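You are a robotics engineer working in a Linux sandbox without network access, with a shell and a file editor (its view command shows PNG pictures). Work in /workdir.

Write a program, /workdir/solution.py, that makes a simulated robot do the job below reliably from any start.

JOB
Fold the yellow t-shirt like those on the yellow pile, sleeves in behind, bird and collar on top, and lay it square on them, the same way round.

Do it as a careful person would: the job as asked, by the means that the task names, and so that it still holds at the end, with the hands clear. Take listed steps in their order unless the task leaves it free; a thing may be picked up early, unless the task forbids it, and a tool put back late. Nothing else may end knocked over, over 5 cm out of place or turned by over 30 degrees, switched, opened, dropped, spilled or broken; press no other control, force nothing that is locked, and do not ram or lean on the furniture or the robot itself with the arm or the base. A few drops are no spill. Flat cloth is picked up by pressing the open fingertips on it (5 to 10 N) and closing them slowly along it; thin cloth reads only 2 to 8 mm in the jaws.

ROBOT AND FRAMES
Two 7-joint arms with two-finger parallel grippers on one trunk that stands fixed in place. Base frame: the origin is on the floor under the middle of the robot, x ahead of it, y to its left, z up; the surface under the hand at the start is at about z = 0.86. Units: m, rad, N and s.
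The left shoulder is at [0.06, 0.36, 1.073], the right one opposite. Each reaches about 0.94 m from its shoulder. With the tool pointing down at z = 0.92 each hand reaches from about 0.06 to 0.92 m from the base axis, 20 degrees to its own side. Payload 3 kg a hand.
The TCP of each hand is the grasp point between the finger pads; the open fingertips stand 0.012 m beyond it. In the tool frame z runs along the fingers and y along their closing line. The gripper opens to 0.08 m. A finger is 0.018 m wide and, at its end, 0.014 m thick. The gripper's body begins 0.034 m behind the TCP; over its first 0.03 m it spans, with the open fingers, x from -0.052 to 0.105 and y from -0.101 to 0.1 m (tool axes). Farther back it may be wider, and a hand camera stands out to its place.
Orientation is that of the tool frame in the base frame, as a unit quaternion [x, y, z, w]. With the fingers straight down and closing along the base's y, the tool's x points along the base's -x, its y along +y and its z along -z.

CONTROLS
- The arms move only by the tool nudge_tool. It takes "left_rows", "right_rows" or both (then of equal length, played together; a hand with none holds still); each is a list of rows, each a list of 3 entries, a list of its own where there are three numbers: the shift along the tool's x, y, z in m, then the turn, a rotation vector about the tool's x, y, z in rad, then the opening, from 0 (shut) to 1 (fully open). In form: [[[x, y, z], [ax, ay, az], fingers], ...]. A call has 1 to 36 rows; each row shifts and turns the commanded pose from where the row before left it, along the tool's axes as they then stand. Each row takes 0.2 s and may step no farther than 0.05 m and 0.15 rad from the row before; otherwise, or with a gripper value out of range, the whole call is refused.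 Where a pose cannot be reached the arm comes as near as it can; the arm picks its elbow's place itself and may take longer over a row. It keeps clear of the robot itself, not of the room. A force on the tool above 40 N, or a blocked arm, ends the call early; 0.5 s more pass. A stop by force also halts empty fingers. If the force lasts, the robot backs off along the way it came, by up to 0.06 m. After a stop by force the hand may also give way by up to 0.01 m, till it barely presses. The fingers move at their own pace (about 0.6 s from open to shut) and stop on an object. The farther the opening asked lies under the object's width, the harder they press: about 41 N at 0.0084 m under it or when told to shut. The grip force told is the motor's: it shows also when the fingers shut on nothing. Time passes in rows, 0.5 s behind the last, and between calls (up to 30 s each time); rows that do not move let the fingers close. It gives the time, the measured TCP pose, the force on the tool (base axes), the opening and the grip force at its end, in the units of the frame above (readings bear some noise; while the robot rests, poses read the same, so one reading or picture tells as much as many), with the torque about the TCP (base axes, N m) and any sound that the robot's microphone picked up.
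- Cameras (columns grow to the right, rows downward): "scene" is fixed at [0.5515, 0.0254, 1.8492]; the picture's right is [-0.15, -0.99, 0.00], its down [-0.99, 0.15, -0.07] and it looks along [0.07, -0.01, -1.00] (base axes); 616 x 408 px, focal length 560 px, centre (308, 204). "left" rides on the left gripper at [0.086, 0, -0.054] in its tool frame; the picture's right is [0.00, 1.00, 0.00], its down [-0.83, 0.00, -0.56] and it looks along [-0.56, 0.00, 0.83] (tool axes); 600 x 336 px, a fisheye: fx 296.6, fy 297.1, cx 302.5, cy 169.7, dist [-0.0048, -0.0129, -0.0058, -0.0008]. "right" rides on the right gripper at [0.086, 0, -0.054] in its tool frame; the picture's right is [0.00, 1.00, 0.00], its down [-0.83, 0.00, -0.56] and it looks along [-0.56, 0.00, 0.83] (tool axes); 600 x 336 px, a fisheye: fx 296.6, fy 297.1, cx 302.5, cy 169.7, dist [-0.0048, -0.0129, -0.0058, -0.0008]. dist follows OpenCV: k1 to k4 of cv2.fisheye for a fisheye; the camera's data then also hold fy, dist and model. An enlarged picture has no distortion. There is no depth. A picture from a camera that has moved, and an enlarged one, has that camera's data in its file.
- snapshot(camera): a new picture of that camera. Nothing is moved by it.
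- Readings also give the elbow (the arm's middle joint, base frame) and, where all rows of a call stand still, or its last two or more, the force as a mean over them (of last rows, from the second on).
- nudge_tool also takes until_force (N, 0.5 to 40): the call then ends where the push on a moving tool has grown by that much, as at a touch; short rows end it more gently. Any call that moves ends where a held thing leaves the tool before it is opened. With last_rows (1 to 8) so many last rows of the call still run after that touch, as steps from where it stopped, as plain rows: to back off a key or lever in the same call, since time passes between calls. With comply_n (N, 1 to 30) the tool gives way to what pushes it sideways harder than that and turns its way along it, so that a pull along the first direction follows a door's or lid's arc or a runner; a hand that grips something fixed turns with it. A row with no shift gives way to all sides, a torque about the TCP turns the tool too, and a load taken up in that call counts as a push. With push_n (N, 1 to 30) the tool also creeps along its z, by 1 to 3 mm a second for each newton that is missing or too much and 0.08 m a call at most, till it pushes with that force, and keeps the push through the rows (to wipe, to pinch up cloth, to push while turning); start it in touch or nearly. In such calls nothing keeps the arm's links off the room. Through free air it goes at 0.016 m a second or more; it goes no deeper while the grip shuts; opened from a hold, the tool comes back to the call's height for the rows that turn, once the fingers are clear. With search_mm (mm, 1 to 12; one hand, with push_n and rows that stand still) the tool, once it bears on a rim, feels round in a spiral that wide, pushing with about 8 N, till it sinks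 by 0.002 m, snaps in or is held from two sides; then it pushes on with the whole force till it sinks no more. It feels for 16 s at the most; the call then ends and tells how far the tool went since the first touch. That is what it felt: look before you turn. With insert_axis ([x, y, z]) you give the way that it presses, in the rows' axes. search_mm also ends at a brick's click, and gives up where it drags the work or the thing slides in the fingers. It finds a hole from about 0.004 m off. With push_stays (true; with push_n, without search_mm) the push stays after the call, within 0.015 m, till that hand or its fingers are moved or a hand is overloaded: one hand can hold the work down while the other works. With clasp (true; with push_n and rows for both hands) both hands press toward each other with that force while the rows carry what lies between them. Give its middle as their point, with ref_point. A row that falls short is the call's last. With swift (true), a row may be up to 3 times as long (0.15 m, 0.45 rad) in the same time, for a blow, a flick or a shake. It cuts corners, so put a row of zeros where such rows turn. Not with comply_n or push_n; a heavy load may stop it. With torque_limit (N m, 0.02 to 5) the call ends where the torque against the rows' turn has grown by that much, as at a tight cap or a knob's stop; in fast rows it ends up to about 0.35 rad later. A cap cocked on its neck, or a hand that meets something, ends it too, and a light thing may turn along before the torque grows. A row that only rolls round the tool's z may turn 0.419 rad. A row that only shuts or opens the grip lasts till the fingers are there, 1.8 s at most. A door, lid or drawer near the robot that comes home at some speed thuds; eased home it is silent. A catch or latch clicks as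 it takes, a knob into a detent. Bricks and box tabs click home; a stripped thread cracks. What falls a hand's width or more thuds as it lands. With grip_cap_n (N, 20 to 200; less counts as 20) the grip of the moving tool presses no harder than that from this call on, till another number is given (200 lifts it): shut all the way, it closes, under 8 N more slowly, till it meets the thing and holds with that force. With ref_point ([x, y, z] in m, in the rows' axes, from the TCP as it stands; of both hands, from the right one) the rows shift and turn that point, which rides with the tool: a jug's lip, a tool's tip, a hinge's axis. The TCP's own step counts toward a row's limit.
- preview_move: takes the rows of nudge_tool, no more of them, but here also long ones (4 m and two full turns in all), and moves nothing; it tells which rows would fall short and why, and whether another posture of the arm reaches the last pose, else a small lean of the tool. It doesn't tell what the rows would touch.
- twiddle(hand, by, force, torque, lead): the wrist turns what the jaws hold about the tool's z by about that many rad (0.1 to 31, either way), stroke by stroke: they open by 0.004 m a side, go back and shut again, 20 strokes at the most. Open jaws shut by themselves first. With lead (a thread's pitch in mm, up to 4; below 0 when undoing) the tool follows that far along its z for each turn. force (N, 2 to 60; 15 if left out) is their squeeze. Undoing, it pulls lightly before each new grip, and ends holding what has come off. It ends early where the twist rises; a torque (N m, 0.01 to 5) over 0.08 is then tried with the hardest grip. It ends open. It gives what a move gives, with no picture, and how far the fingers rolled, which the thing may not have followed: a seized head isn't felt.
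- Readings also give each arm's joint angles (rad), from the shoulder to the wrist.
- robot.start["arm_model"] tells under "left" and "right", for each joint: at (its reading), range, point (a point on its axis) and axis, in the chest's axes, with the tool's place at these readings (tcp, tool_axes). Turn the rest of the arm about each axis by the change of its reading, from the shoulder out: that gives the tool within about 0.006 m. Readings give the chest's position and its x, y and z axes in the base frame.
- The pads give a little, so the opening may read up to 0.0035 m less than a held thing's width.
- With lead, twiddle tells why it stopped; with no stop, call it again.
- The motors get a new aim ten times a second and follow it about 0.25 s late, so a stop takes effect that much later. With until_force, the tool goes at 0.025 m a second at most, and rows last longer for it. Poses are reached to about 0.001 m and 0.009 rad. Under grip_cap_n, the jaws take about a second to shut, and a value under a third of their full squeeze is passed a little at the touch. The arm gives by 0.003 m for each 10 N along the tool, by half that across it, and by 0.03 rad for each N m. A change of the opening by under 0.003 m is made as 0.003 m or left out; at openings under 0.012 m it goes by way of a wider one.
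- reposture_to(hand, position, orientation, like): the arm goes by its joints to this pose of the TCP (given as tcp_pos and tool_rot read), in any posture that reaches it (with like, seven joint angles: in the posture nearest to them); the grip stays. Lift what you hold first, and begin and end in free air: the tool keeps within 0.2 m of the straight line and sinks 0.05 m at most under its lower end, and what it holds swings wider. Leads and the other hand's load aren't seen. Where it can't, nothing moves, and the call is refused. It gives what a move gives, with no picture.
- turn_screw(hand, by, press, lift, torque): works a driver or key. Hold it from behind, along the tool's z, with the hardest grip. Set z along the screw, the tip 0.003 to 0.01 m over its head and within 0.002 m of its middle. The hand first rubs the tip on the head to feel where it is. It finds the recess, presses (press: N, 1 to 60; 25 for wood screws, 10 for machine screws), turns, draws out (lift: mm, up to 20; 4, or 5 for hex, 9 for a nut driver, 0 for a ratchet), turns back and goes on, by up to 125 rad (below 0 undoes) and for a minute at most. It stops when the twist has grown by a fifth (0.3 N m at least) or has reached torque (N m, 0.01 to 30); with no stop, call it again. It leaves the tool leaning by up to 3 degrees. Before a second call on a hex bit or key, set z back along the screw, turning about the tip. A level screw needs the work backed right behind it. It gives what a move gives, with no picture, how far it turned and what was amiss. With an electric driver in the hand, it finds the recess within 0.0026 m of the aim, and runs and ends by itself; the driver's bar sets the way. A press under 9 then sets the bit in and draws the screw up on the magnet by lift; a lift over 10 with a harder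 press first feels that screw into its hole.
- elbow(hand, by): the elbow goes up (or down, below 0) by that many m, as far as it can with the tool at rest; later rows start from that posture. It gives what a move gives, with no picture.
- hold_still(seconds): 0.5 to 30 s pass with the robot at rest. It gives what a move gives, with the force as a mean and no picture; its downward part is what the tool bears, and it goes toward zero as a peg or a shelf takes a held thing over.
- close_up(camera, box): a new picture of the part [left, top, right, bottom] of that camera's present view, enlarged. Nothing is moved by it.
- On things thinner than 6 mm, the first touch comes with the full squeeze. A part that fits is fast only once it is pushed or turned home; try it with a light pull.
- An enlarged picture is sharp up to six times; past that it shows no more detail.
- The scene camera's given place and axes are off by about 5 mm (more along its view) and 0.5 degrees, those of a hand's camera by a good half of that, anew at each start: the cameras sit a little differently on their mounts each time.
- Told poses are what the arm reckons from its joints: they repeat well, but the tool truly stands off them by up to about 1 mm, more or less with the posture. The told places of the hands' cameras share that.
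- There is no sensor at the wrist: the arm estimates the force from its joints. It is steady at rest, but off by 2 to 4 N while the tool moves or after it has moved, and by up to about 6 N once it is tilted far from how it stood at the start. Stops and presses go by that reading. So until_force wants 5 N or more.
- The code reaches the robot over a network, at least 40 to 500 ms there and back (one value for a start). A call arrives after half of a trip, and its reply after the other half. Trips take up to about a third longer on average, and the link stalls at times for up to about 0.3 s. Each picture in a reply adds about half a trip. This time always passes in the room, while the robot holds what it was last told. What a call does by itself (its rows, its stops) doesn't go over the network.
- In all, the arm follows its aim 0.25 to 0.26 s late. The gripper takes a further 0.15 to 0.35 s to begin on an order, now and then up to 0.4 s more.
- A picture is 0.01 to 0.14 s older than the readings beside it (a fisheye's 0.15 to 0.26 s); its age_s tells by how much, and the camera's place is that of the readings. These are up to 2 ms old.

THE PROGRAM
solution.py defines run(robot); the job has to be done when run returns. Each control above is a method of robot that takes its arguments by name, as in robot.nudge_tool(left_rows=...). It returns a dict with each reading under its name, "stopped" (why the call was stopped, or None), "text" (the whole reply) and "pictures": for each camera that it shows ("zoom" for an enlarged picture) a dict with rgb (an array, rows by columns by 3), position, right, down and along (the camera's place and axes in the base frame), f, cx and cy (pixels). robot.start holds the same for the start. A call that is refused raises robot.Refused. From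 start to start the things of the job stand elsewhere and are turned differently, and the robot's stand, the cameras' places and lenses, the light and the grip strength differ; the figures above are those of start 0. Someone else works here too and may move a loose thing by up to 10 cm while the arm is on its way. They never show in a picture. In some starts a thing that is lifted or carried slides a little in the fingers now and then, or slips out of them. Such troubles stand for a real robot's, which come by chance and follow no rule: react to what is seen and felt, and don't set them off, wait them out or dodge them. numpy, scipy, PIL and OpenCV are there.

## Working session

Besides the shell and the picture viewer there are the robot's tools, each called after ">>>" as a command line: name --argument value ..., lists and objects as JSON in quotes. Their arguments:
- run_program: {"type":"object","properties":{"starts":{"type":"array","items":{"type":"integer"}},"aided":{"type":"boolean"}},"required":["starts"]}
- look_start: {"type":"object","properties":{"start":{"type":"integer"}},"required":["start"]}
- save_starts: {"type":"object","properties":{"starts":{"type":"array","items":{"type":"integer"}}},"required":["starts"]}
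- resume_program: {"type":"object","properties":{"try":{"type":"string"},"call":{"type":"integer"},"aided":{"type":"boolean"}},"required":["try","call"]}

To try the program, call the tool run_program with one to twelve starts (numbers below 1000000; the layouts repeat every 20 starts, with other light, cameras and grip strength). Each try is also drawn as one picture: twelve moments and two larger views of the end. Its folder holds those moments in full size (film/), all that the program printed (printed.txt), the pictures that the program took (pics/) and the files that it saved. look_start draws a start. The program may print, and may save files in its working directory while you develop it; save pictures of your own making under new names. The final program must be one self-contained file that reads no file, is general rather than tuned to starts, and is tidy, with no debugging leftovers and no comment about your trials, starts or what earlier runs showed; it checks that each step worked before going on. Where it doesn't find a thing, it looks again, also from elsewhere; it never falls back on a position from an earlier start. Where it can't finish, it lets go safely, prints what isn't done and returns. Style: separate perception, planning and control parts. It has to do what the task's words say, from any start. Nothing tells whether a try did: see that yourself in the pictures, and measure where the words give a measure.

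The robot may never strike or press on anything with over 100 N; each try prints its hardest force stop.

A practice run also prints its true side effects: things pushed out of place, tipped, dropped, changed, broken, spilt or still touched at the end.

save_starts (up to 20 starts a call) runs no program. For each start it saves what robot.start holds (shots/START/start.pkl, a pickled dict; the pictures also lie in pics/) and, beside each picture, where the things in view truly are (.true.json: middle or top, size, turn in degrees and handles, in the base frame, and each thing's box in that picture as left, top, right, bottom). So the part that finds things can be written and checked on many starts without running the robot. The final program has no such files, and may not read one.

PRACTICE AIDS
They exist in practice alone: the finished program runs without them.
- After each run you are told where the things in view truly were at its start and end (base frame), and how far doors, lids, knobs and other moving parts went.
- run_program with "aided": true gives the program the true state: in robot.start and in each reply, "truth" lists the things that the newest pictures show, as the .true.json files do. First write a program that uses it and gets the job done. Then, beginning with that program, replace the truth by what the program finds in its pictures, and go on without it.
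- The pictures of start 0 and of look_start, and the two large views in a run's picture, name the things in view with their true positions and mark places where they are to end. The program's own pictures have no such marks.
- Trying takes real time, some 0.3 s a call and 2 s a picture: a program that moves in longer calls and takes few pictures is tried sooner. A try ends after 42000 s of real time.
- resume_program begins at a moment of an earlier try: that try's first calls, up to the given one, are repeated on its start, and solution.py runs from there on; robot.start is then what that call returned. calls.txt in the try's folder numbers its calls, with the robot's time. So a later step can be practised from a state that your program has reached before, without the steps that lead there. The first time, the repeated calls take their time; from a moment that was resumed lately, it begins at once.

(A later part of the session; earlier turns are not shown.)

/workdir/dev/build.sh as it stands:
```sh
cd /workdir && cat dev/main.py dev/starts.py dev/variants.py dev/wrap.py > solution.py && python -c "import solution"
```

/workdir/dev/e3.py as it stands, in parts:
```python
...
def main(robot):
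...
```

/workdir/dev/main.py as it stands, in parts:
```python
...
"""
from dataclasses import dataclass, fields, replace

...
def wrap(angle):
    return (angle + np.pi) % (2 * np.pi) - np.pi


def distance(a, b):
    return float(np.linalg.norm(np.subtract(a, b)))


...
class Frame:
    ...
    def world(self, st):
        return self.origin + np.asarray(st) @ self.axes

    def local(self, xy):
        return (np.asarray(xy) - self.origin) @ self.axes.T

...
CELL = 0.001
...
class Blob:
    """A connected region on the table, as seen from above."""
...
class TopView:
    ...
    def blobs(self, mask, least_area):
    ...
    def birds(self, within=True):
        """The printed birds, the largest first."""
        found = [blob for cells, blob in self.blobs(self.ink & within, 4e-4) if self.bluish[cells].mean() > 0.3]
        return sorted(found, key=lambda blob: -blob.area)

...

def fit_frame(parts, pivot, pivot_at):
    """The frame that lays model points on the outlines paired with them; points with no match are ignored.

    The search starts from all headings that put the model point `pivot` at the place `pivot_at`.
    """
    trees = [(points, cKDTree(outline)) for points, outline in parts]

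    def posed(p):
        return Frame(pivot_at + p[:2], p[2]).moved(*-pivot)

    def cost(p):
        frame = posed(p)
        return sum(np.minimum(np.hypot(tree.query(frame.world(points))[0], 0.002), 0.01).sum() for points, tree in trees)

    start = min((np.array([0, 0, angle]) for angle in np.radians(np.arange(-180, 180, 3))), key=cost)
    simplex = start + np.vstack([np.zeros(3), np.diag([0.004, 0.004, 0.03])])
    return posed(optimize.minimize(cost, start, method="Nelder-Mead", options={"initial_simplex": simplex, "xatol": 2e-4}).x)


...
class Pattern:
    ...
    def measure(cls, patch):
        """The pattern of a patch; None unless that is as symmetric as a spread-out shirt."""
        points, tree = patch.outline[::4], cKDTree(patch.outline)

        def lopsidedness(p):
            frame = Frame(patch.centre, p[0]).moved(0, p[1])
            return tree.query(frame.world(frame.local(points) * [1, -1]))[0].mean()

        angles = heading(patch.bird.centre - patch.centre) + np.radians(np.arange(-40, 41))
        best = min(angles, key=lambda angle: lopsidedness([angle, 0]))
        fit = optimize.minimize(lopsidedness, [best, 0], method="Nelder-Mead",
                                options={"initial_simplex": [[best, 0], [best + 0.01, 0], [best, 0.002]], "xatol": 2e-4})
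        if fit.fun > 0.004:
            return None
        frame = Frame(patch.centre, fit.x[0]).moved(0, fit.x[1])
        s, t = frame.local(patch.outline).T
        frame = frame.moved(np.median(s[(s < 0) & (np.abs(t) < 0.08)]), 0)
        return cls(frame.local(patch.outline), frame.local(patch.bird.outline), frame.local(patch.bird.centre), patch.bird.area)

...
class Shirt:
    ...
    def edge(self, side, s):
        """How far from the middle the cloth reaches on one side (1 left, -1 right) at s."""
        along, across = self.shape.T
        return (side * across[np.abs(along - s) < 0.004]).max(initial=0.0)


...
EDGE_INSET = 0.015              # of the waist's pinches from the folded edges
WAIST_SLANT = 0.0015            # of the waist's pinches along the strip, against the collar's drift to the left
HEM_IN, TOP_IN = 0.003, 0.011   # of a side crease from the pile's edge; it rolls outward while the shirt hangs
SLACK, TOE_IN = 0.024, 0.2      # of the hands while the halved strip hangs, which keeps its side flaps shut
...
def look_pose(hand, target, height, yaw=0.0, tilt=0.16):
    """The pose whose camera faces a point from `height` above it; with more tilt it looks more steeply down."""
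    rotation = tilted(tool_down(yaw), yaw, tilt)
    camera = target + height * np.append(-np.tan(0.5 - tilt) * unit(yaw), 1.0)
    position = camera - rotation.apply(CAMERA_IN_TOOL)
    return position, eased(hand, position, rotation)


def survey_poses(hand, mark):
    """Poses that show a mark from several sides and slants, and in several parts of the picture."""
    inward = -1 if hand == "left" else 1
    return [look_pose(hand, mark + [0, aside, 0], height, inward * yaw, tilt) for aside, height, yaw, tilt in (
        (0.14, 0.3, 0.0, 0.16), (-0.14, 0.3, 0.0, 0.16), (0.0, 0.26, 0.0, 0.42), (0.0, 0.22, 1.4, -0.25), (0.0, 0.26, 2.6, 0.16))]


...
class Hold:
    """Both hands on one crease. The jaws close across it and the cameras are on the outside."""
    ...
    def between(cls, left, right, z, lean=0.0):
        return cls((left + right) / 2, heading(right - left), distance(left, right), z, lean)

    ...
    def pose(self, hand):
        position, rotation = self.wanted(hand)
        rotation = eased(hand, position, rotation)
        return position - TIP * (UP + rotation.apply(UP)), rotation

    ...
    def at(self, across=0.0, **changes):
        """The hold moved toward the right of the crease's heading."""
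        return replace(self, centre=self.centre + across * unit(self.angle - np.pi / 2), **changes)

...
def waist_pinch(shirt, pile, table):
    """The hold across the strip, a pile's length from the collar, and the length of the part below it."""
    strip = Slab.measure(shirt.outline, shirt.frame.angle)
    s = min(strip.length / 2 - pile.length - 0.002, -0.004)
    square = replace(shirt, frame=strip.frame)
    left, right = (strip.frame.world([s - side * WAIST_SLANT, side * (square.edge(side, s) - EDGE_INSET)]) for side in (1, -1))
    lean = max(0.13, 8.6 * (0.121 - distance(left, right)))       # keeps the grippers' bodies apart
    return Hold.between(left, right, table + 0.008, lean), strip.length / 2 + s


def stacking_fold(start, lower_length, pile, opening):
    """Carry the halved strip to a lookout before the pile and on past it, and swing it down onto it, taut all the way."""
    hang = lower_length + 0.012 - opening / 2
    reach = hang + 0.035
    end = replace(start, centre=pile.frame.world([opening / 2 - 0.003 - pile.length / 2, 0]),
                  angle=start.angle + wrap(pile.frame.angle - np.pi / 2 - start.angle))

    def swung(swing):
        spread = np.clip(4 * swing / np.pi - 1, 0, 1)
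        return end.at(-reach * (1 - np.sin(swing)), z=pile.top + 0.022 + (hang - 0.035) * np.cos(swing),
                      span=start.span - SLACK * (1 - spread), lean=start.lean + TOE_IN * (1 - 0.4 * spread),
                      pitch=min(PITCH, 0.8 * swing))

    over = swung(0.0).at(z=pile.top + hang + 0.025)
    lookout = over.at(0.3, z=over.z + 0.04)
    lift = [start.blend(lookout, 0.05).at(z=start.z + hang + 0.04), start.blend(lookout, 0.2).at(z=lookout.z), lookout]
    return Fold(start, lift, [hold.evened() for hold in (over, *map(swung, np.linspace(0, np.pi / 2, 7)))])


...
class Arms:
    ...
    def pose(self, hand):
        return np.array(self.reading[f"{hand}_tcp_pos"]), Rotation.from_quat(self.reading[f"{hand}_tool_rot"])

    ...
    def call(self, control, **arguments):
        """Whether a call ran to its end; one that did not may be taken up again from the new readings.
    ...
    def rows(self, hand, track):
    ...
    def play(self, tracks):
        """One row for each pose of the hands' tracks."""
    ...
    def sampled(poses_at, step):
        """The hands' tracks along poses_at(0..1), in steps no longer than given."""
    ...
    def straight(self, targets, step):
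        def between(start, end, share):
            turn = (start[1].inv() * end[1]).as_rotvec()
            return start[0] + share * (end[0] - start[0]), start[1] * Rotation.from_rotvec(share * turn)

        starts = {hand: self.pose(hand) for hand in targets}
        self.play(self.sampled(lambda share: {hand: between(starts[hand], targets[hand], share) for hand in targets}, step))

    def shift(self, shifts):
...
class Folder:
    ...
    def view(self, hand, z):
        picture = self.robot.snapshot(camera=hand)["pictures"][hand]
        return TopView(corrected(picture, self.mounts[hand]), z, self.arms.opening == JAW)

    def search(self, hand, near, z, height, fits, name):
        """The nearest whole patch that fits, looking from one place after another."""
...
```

View /tmp/m.png

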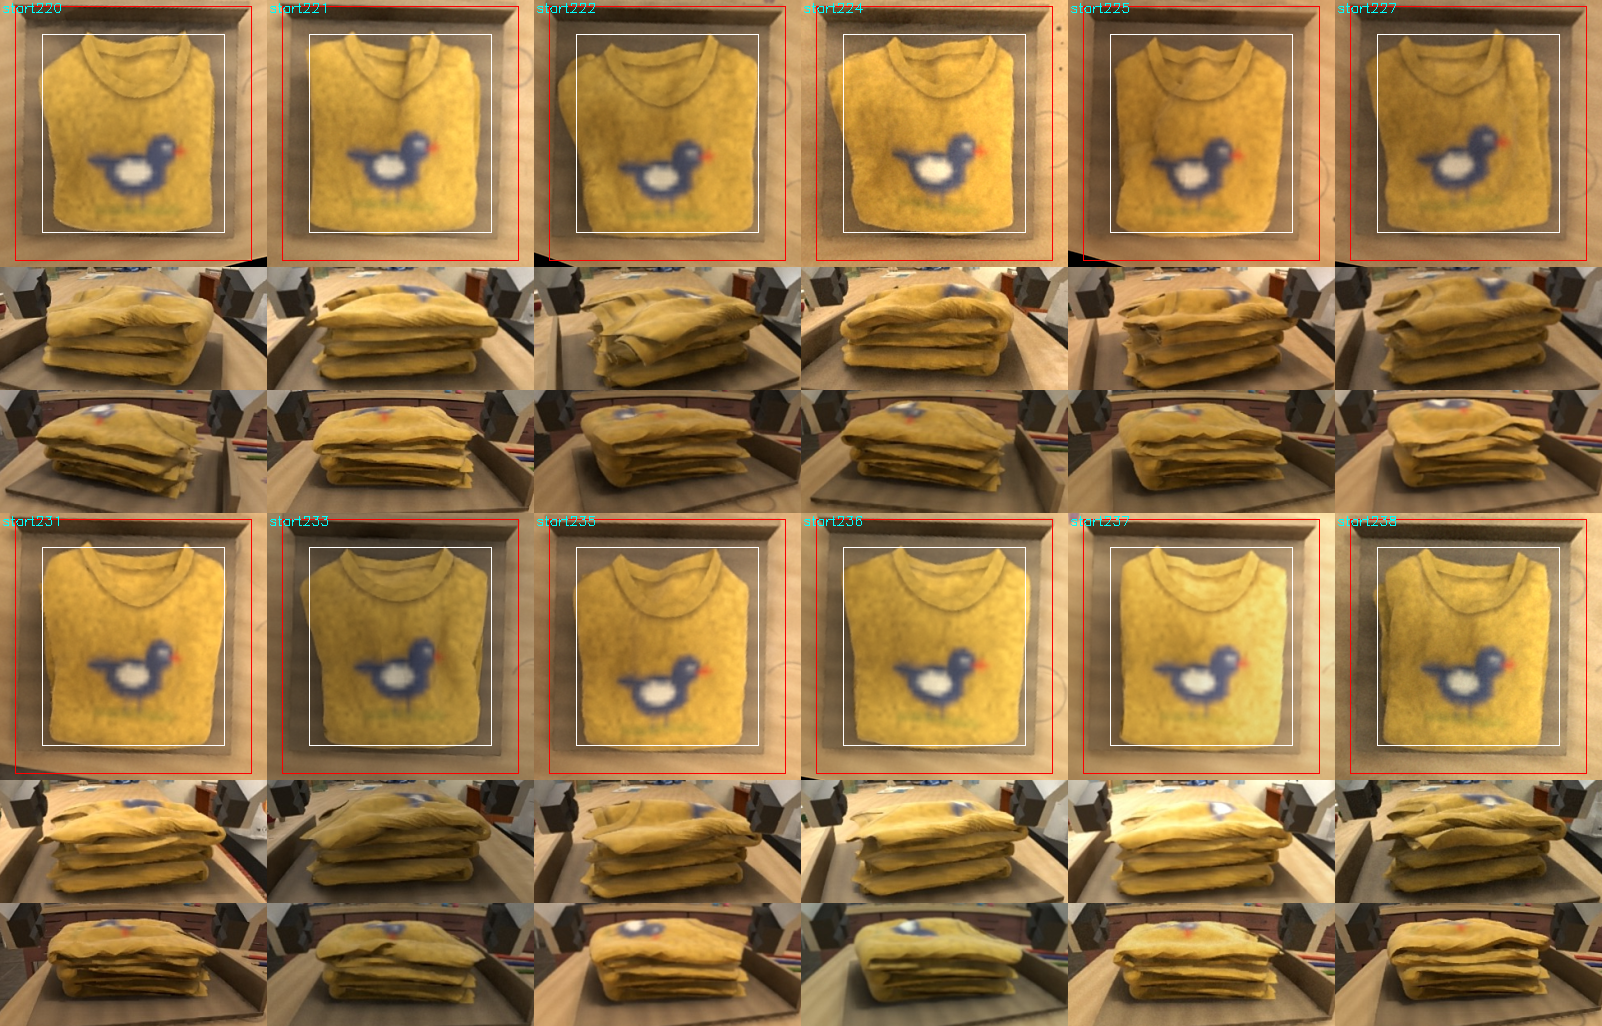

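```bash
cd /workdir && cp dev/main.py dev/main_v8.py && python - <<'E'
p='dev/main.py'; s=open(p).read()
def rep(a,b):
    global s
    assert s.count(a)==1,a; s=s.replace(a,b)
rep("""WAIST_SLANT = 0.0015            # of the waist's pinches along the strip, against the collar's drift to the left
""","""SLANT, AIM_OFF = 0.0015, 0.025  # of the waist's pinches and of the last swing, against the collar's drift to the left
""")
rep("""    left, right = (strip.frame.world([s - side * WAIST_SLANT, side * (square.edge(side, s) - EDGE_INSET)]) for side in (1, -1))
""","""    left, right = strip.frame.world([[s - side * SLANT, side * (square.edge(side, s) - EDGE_INSET)] for side in (1, -1)])
""")
rep("wrap(pile.frame.angle - np.pi / 2 - start.angle))","wrap(pile.frame.angle - AIM_OFF - np.pi / 2 - start.angle))")
open(p,'w').write(s)
E
awk 'length>120{print FILENAME":"FNR": "length": "$0}' dev/main.py; python -m pyflakes dev/main.py 2>&1 | head; python - <<'E'
import ast,re
src=open('/workdir/dev/main.py').read(); t=ast.parse(src)
names=set()
for n in ast.walk(t):
    if isinstance(n,(ast.FunctionDef,ast.ClassDef)): names.add(n.name)
    if isinstance(n,ast.Name) and isinstance(n.ctx,ast.Store): names.add(n.id)
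    if isinstance(n,ast.Attribute) and isinstance(n.ctx,ast.Store): names.add(n.attr)
print([n for n in names if len(re.findall(r'\b'+n+r'\b',src))<2])
E
```

```text
dev/main.py:160: 123:                 yield cells, Blob(corner + CELL * max(contours, key=len)[:, 0, ::-1], corner + CELL * centres[label][::-1],
dev/main.py:170: 121:         return [replace(blob, bird=next(iter(self.birds(cells)), None)) for cells, blob in self.blobs(self.cloth, 0.008)]
dev/main.py:176: 122:         depth = CELL * (cv2.distanceTransform(inside, cv2.DIST_L2, 3) + cv2.distanceTransform(1 - inside, cv2.DIST_L2, 3))
dev/main.py:193: 121:         return sum(np.minimum(np.hypot(tree.query(frame.world(points))[0], 0.002), 0.01).sum() for points, tree in trees)
dev/main.py:197: 125:     return posed(optimize.minimize(cost, start, method="Nelder-Mead", options={"initial_simplex": simplex, "xatol": 2e-4}).x)
dev/main.py:226: 121:                                 options={"initial_simplex": [[best, 0], [best + 0.01, 0], [best, 0.002]], "xatol": 2e-4})
dev/main.py:232: 128:         return cls(frame.local(patch.outline), frame.local(patch.bird.outline), frame.local(patch.bird.centre), patch.bird.area)
dev/main.py:318: 122:         return cls(frame, slab.length, slab.width, view.z, frame.local(bird.outline), frame.local(bird.centre), bird.area)
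dev/main.py:410: 130:         (0.14, 0.3, 0.0, 0.16), (-0.14, 0.3, 0.0, 0.16), (0.0, 0.26, 0.0, 0.42), (0.0, 0.22, 1.4, -0.25), (0.0, 0.26, 2.6, 0.16))]
dev/main.py:460: 126:         return Hold(*((1 - share) * getattr(self, field.name) + share * getattr(other, field.name) for field in fields(self)))
dev/main.py:532: 121:     left, right = strip.frame.world([[s - side * SLANT, side * (square.edge(side, s) - EDGE_INSET)] for side in (1, -1)])
dev/main.py:538: 122:     """Carry the halved strip to a lookout before the pile and on past it, and swing it down onto it, taut all the way."""
dev/main.py:563: 121:     return [Hold(pile.frame.world([share * pile.length, 0]), pile.frame.angle - np.pi / 2, 0.115, pile.top + 0.028, 0.26)
dev/main.py:631: 124:             if self.call(self.robot.nudge_tool, **{f"{hand}_rows": self.rows(hand, track) for hand, track in part.items()}):
dev/main.py:660: 124:         self.play(self.sampled(lambda share: {hand: between(starts[hand], targets[hand], share) for hand in targets}, step))
dev/main.py:727: 123:         patch = self.search("right", self.shirt_at, self.table + 0.005, 0.48, lambda patch: patch.area > 0.04, "the shirt")
dev/main.py:741: 121:                 sightings += [(view, bird.centre) for bird in view.birds() if distance(bird.centre, mark[:2]) < 0.04][:1]
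dev/main.py:822: 122:         """Pinch up the cloth at a hold and give the opening that this took: a thin pinch is spread out and made wider."""
python3.13: No module named pyflakes
['run']
```

```bash
cd /workdir && python - <<'E'
p='dev/main.py'; s=open(p).read()
def rep(a,b):
    global s
    assert s.count(a)==1,a; s=s.replace(a,b)
rep("""                yield cells, Blob(corner + CELL * max(contours, key=len)[:, 0, ::-1], corner + CELL * centres[label][::-1],
                                  area, not (cells & hidden).any())
""","""                outline = corner + CELL * max(contours, key=len)[:, 0, ::-1]
                yield cells, Blob(outline, corner + CELL * centres[label][::-1], area, not (cells & hidden).any())
""")
rep("""        return [replace(blob, bird=next(iter(self.birds(cells)), None)) for cells, blob in self.blobs(self.cloth, 0.008)]
""","""        return [replace(blob, bird=next(iter(self.birds(cells)), None))
                for cells, blob in self.blobs(self.cloth, 0.008)]
""")
rep("""        depth = CELL * (cv2.distanceTransform(inside, cv2.DIST_L2, 3) + cv2.distanceTransform(1 - inside, cv2.DIST_L2, 3))
""","""        depth = CELL * sum(cv2.distanceTransform(part, cv2.DIST_L2, 3) for part in (inside, 1 - inside))
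""")
rep("""def fit_frame(parts, pivot, pivot_at):
""","""def polish(cost, start, steps):
    \"\"\"The least of a cost near `start`, searched with first steps of these sizes.\"\"\"
    simplex = start + np.vstack([np.zeros(len(steps)), np.diag(steps)])
    return optimize.minimize(cost, start, method="Nelder-Mead", options={"initial_simplex": simplex, "xatol": 2e-4})


def fit_frame(parts, pivot, pivot_at):
""")
rep("""        return sum(np.minimum(np.hypot(tree.query(frame.world(points))[0], 0.002), 0.01).sum() for points, tree in trees)
""","""        gaps = np.concatenate([tree.query(frame.world(points))[0] for points, tree in trees])
        return np.minimum(np.hypot(gaps, 0.002), 0.01).sum()
""")
rep("""    simplex = start + np.vstack([np.zeros(3), np.diag([0.004, 0.004, 0.03])])
    return posed(optimize.minimize(cost, start, method="Nelder-Mead", options={"initial_simplex": simplex, "xatol": 2e-4}).x)
""","""    return posed(polish(cost, start, [0.004, 0.004, 0.03]).x)
""")
rep("""        fit = optimize.minimize(lopsidedness, [best, 0], method="Nelder-Mead",
                                options={"initial_simplex": [[best, 0], [best + 0.01, 0], [best, 0.002]], "xatol": 2e-4})
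""","""        fit = polish(lopsidedness, np.array([best, 0]), [0.01, 0.002])
""")
rep("""        return cls(frame.local(patch.outline), frame.local(patch.bird.outline), frame.local(patch.bird.centre), patch.bird.area)
""","""        bird = patch.bird
        return cls(frame.local(patch.outline), frame.local(bird.outline), frame.local(bird.centre), bird.area)
""")
rep("""        return cls(frame, slab.length, slab.width, view.z, frame.local(bird.outline), frame.local(bird.centre), bird.area)
""","""        return cls(frame, slab.length, slab.width, view.z,
                   frame.local(bird.outline), frame.local(bird.centre), bird.area)
""")
rep("""    return [look_pose(hand, mark + [0, aside, 0], height, inward * yaw, tilt) for aside, height, yaw, tilt in (
        (0.14, 0.3, 0.0, 0.16), (-0.14, 0.3, 0.0, 0.16), (0.0, 0.26, 0.0, 0.42), (0.0, 0.22, 1.4, -0.25), (0.0, 0.26, 2.6, 0.16))]
""","""    looks = ((0.14, 0.3, 0.0, 0.16), (-0.14, 0.3, 0.0, 0.16), (0.0, 0.26, 0.0, 0.42),
             (0.0, 0.22, 1.4, -0.25), (0.0, 0.26, 2.6, 0.16))
    return [look_pose(hand, mark + [0, aside, 0], height, inward * yaw, tilt) for aside, height, yaw, tilt in looks]
""")
rep("""        return Hold(*((1 - share) * getattr(self, field.name) + share * getattr(other, field.name) for field in fields(self)))
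""","""        return Hold(*((1 - share) * own + share * others for own, others in zip(astuple(self), astuple(other))))
""")
rep("from dataclasses import dataclass, fields, replace","from dataclasses import astuple, dataclass, replace")
rep("""    left, right = strip.frame.world([[s - side * SLANT, side * (square.edge(side, s) - EDGE_INSET)] for side in (1, -1)])
""","""    left, right = (strip.frame.world([s - side * SLANT, side * (square.edge(side, s) - EDGE_INSET)])
                   for side in (1, -1))
""")
rep('''"""Carry the halved strip to a lookout before the pile and on past it, and swing it down onto it, taut all the way."""''',
    '''"""Carry the halved strip to a lookout before the pile and on past it, and swing it down taut onto the pile."""''')
rep("""    return [Hold(pile.frame.world([share * pile.length, 0]), pile.frame.angle - np.pi / 2, 0.115, pile.top + 0.028, 0.26)
            for share in (-0.29, -0.06, 0.17)]
""","""    middle = Hold(pile.frame.origin, pile.frame.angle - np.pi / 2, span=0.115, z=pile.top + 0.028, lean=0.26)
    return [middle.at(share * pile.length) for share in (0.29, 0.06, -0.17)]
""")
rep("""            if self.call(self.robot.nudge_tool, **{f"{hand}_rows": self.rows(hand, track) for hand, track in part.items()}):
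""","""            rows = {f"{hand}_rows": self.rows(hand, track) for hand, track in part.items()}
            if self.call(self.robot.nudge_tool, **rows):
""")
rep("""        def between(start, end, share):
            turn = (start[1].inv() * end[1]).as_rotvec()
            return start[0] + share * (end[0] - start[0]), start[1] * Rotation.from_rotvec(share * turn)

        starts = {hand: self.pose(hand) for hand in targets}
        self.play(self.sampled(lambda share: {hand: between(starts[hand], targets[hand], share) for hand in targets}, step))
""","""        def between(hand, share):
            start, end = self.pose(hand), targets[hand]
            turn = (start[1].inv() * end[1]).as_rotvec()
            return start[0] + share * (end[0] - start[0]), start[1] * Rotation.from_rotvec(share * turn)

        self.play(self.sampled(lambda share: {hand: between(hand, share) for hand in targets}, step))
""")
rep("""        patch = self.search("right", self.shirt_at, self.table + 0.005, 0.48, lambda patch: patch.area > 0.04, "the shirt")
""","""        patch = self.search("right", self.shirt_at, self.table + 0.005, 0.48,
                            lambda patch: patch.area > 0.04, "the shirt")
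""")
rep("""                sightings += [(view, bird.centre) for bird in view.birds() if distance(bird.centre, mark[:2]) < 0.04][:1]
""","""                near = [bird.centre for bird in view.birds() if distance(bird.centre, mark[:2]) < 0.04]
                sightings += [(view, place) for place in near[:1]]
""")
rep('''"""Pinch up the cloth at a hold and give the opening that this took: a thin pinch is spread out and made wider."""''',
    '''"""Pinch up the cloth at a hold and give the opening this took: a thin pinch is spread out and made wider."""''')
open(p,'w').write(s)
E
awk 'length>120{print FILENAME":"FNR": "length": "$0}' dev/main.py; cat dev/replay.py
```

```text
"""Runs a program against recorded pictures, to catch Python errors. usage: replay.py FILE RUN"""
import sys,glob,pickle,importlib.util,os; sys.path.insert(0,'/workdir/dev')
import numpy as np
from scipy.spatial.transform import Rotation
from strips import load
spec=importlib.util.spec_from_file_location('prog',sys.argv[1]); P=importlib.util.module_from_spec(spec); sys.modules['prog']=P; spec.loader.exec_module(P)
d=os.path.abspath('runs/'+sys.argv[2])
class Refused(Exception): pass
class R:
    Refused=Refused
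    def __init__(s):
        s.start=pickle.load(open('/workdir/shots/0/start.pkl','rb')); s.st=dict(s.start); s.st.update(stopped=None,text=''); s.n=0
        s.pics={h:sorted(glob.glob(d+f'/pics/*_{h}.png'))[1:] for h in P.HANDS}
        if os.path.exists(d+'/p1_side_left.jpg'):
            for h in P.HANDS: s.pics[h]=s.pics[h][:-1]
        if int(sys.argv[2][:3])<17: s.pics['left'].insert(6,s.pics['left'][6])
    def snapshot(s,camera):
        L=s.pics[camera]; f=L.pop(0) if len(L)>1 else L[0]
        p=load(f[:-4])
        if os.environ.get('GAIN'):
            g=float(os.environ['GAIN'])/np.percentile(load(d+f'/pics/000_{camera}')['rgb'][10:230,150:450,1],90); p['rgb']=np.uint8(np.clip(p['rgb']*g,0,255))
        return {**s.st,'pictures':{camera:p}}
    def close_up(s,camera,box): return {**s.st,'pictures':{'zoom':s.start['pictures']['scene']}}
    def hold_still(s,seconds): return dict(s.st)
    def reposture_to(s,hand,position,orientation,like):
        s.st[hand+'_tcp_pos']=position; s.st[hand+'_tool_rot']=orientation; return dict(s.st)
    def nudge_tool(s,push_n=0,**kw):
        s.n+=1
        for h in P.HANDS:
            rows=kw.get(h+'_rows') or []
            assert len(rows)<=36
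            p=np.array(s.st[h+'_tcp_pos']); r=Rotation.from_quat(s.st[h+'_tool_rot'])
            for k,(a,b,c) in enumerate(rows):
                assert np.linalg.norm(a)<=0.05 and np.linalg.norm(b)<=0.15 and 0<=c<=1,(a,b,c)
                p=p+r.apply(a); r=r*Rotation.from_rotvec(b); s.st[h+'_gripper_width']=max(0.006,c*0.08)
                if s.n%int(os.environ.get('BREAK',10**9))==0 and k==len(rows)//2: break
            s.st[h+'_tcp_pos']=p.tolist(); s.st[h+'_tool_rot']=r.as_quat().tolist(); s.st[h+'_wrist_force']=[0,0,push_n]
        if os.environ.get('V'): print(s.n,len(rows),push_n,np.round(s.st['left_tcp_pos'],3),np.round(s.st['right_tcp_pos'],3),s.st['left_gripper_width'])
        if s.n%int(os.environ.get('BREAK',10**9))==0: raise Refused('broke off')
        return dict(s.st)
r=R(); os.chdir('/tmp'); P.run(r); print('calls',r.n)
```

```bash
cd /workdir && sed 's/^SLANT, AIM_OFF = 0.0015, 0.025/SLANT, AIM_OFF = 0.0015, 0.000/' dev/main.py > /tmp/same.py && for r in 028_start220 028_start233; do V=1 python dev/replay.py dev/main_v8.py $r > /tmp/a.txt; V=1 python dev/replay.py /tmp/same.py $r > /tmp/b.txt; diff /tmp/a.txt /tmp/b.txt | head -10; tail -2 /tmp/b.txt; done; V=1 python dev/replay.py dev/main.py 028_start233 > /tmp/c.txt; diff /tmp/b.txt /tmp/c.txt; BREAK=7 python dev/replay.py dev/main.py 028_start220; cp dev/main.py solution.py
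```

```text
Done: the shirt lies folded on the pile.
calls 65
Done: the shirt lies folded on the pile.
calls 65
44,51c44,51
< 44 6 0 [ 0.553 -0.084  1.073] [ 0.651 -0.148  1.073] 0.006
< 45 20 0 [0.429 0.318 1.135] [0.435 0.22  1.135] 0.006
< 46 12 0 [0.709 0.337 1.093] [0.716 0.238 1.093] 0.006
< 47 11 0 [0.561 0.33  0.997] [0.568 0.225 0.997] 0.006
< 48 5 0 [0.535 0.336 0.938] [0.543 0.216 0.938] 0.006
< 49 1 0 [0.535 0.336 0.938] [0.543 0.216 0.938] 0.05199999999999999
< 50 5 0 [0.513 0.335 0.983] [0.521 0.214 0.983] 0.05199999999999999
< 51 6 0 [0.514 0.417 1.124] [0.529 0.132 1.124] 0.05199999999999999
---
> 44 6 0 [ 0.553 -0.084  1.073] [ 0.65  -0.148  1.073] 0.006
> 45 20 0 [0.43  0.321 1.135] [0.434 0.222 1.135] 0.006
> 46 12 0 [0.712 0.333 1.093] [0.716 0.234 1.093] 0.006
> 47 11 0 [0.562 0.33  0.997] [0.566 0.224 0.997] 0.006
> 48 5 0 [0.536 0.336 0.938] [0.541 0.216 0.938] 0.006
> 49 1 0 [0.536 0.336 0.938] [0.541 0.216 0.938] 0.05199999999999999
> 50 5 0 [0.514 0.335 0.983] [0.519 0.215 0.983] 0.05199999999999999
> 51 6 0 [0.517 0.418 1.124] [0.526 0.132 1.124] 0.05199999999999999
Done: the shirt lies folded on the pile.
calls 75
```

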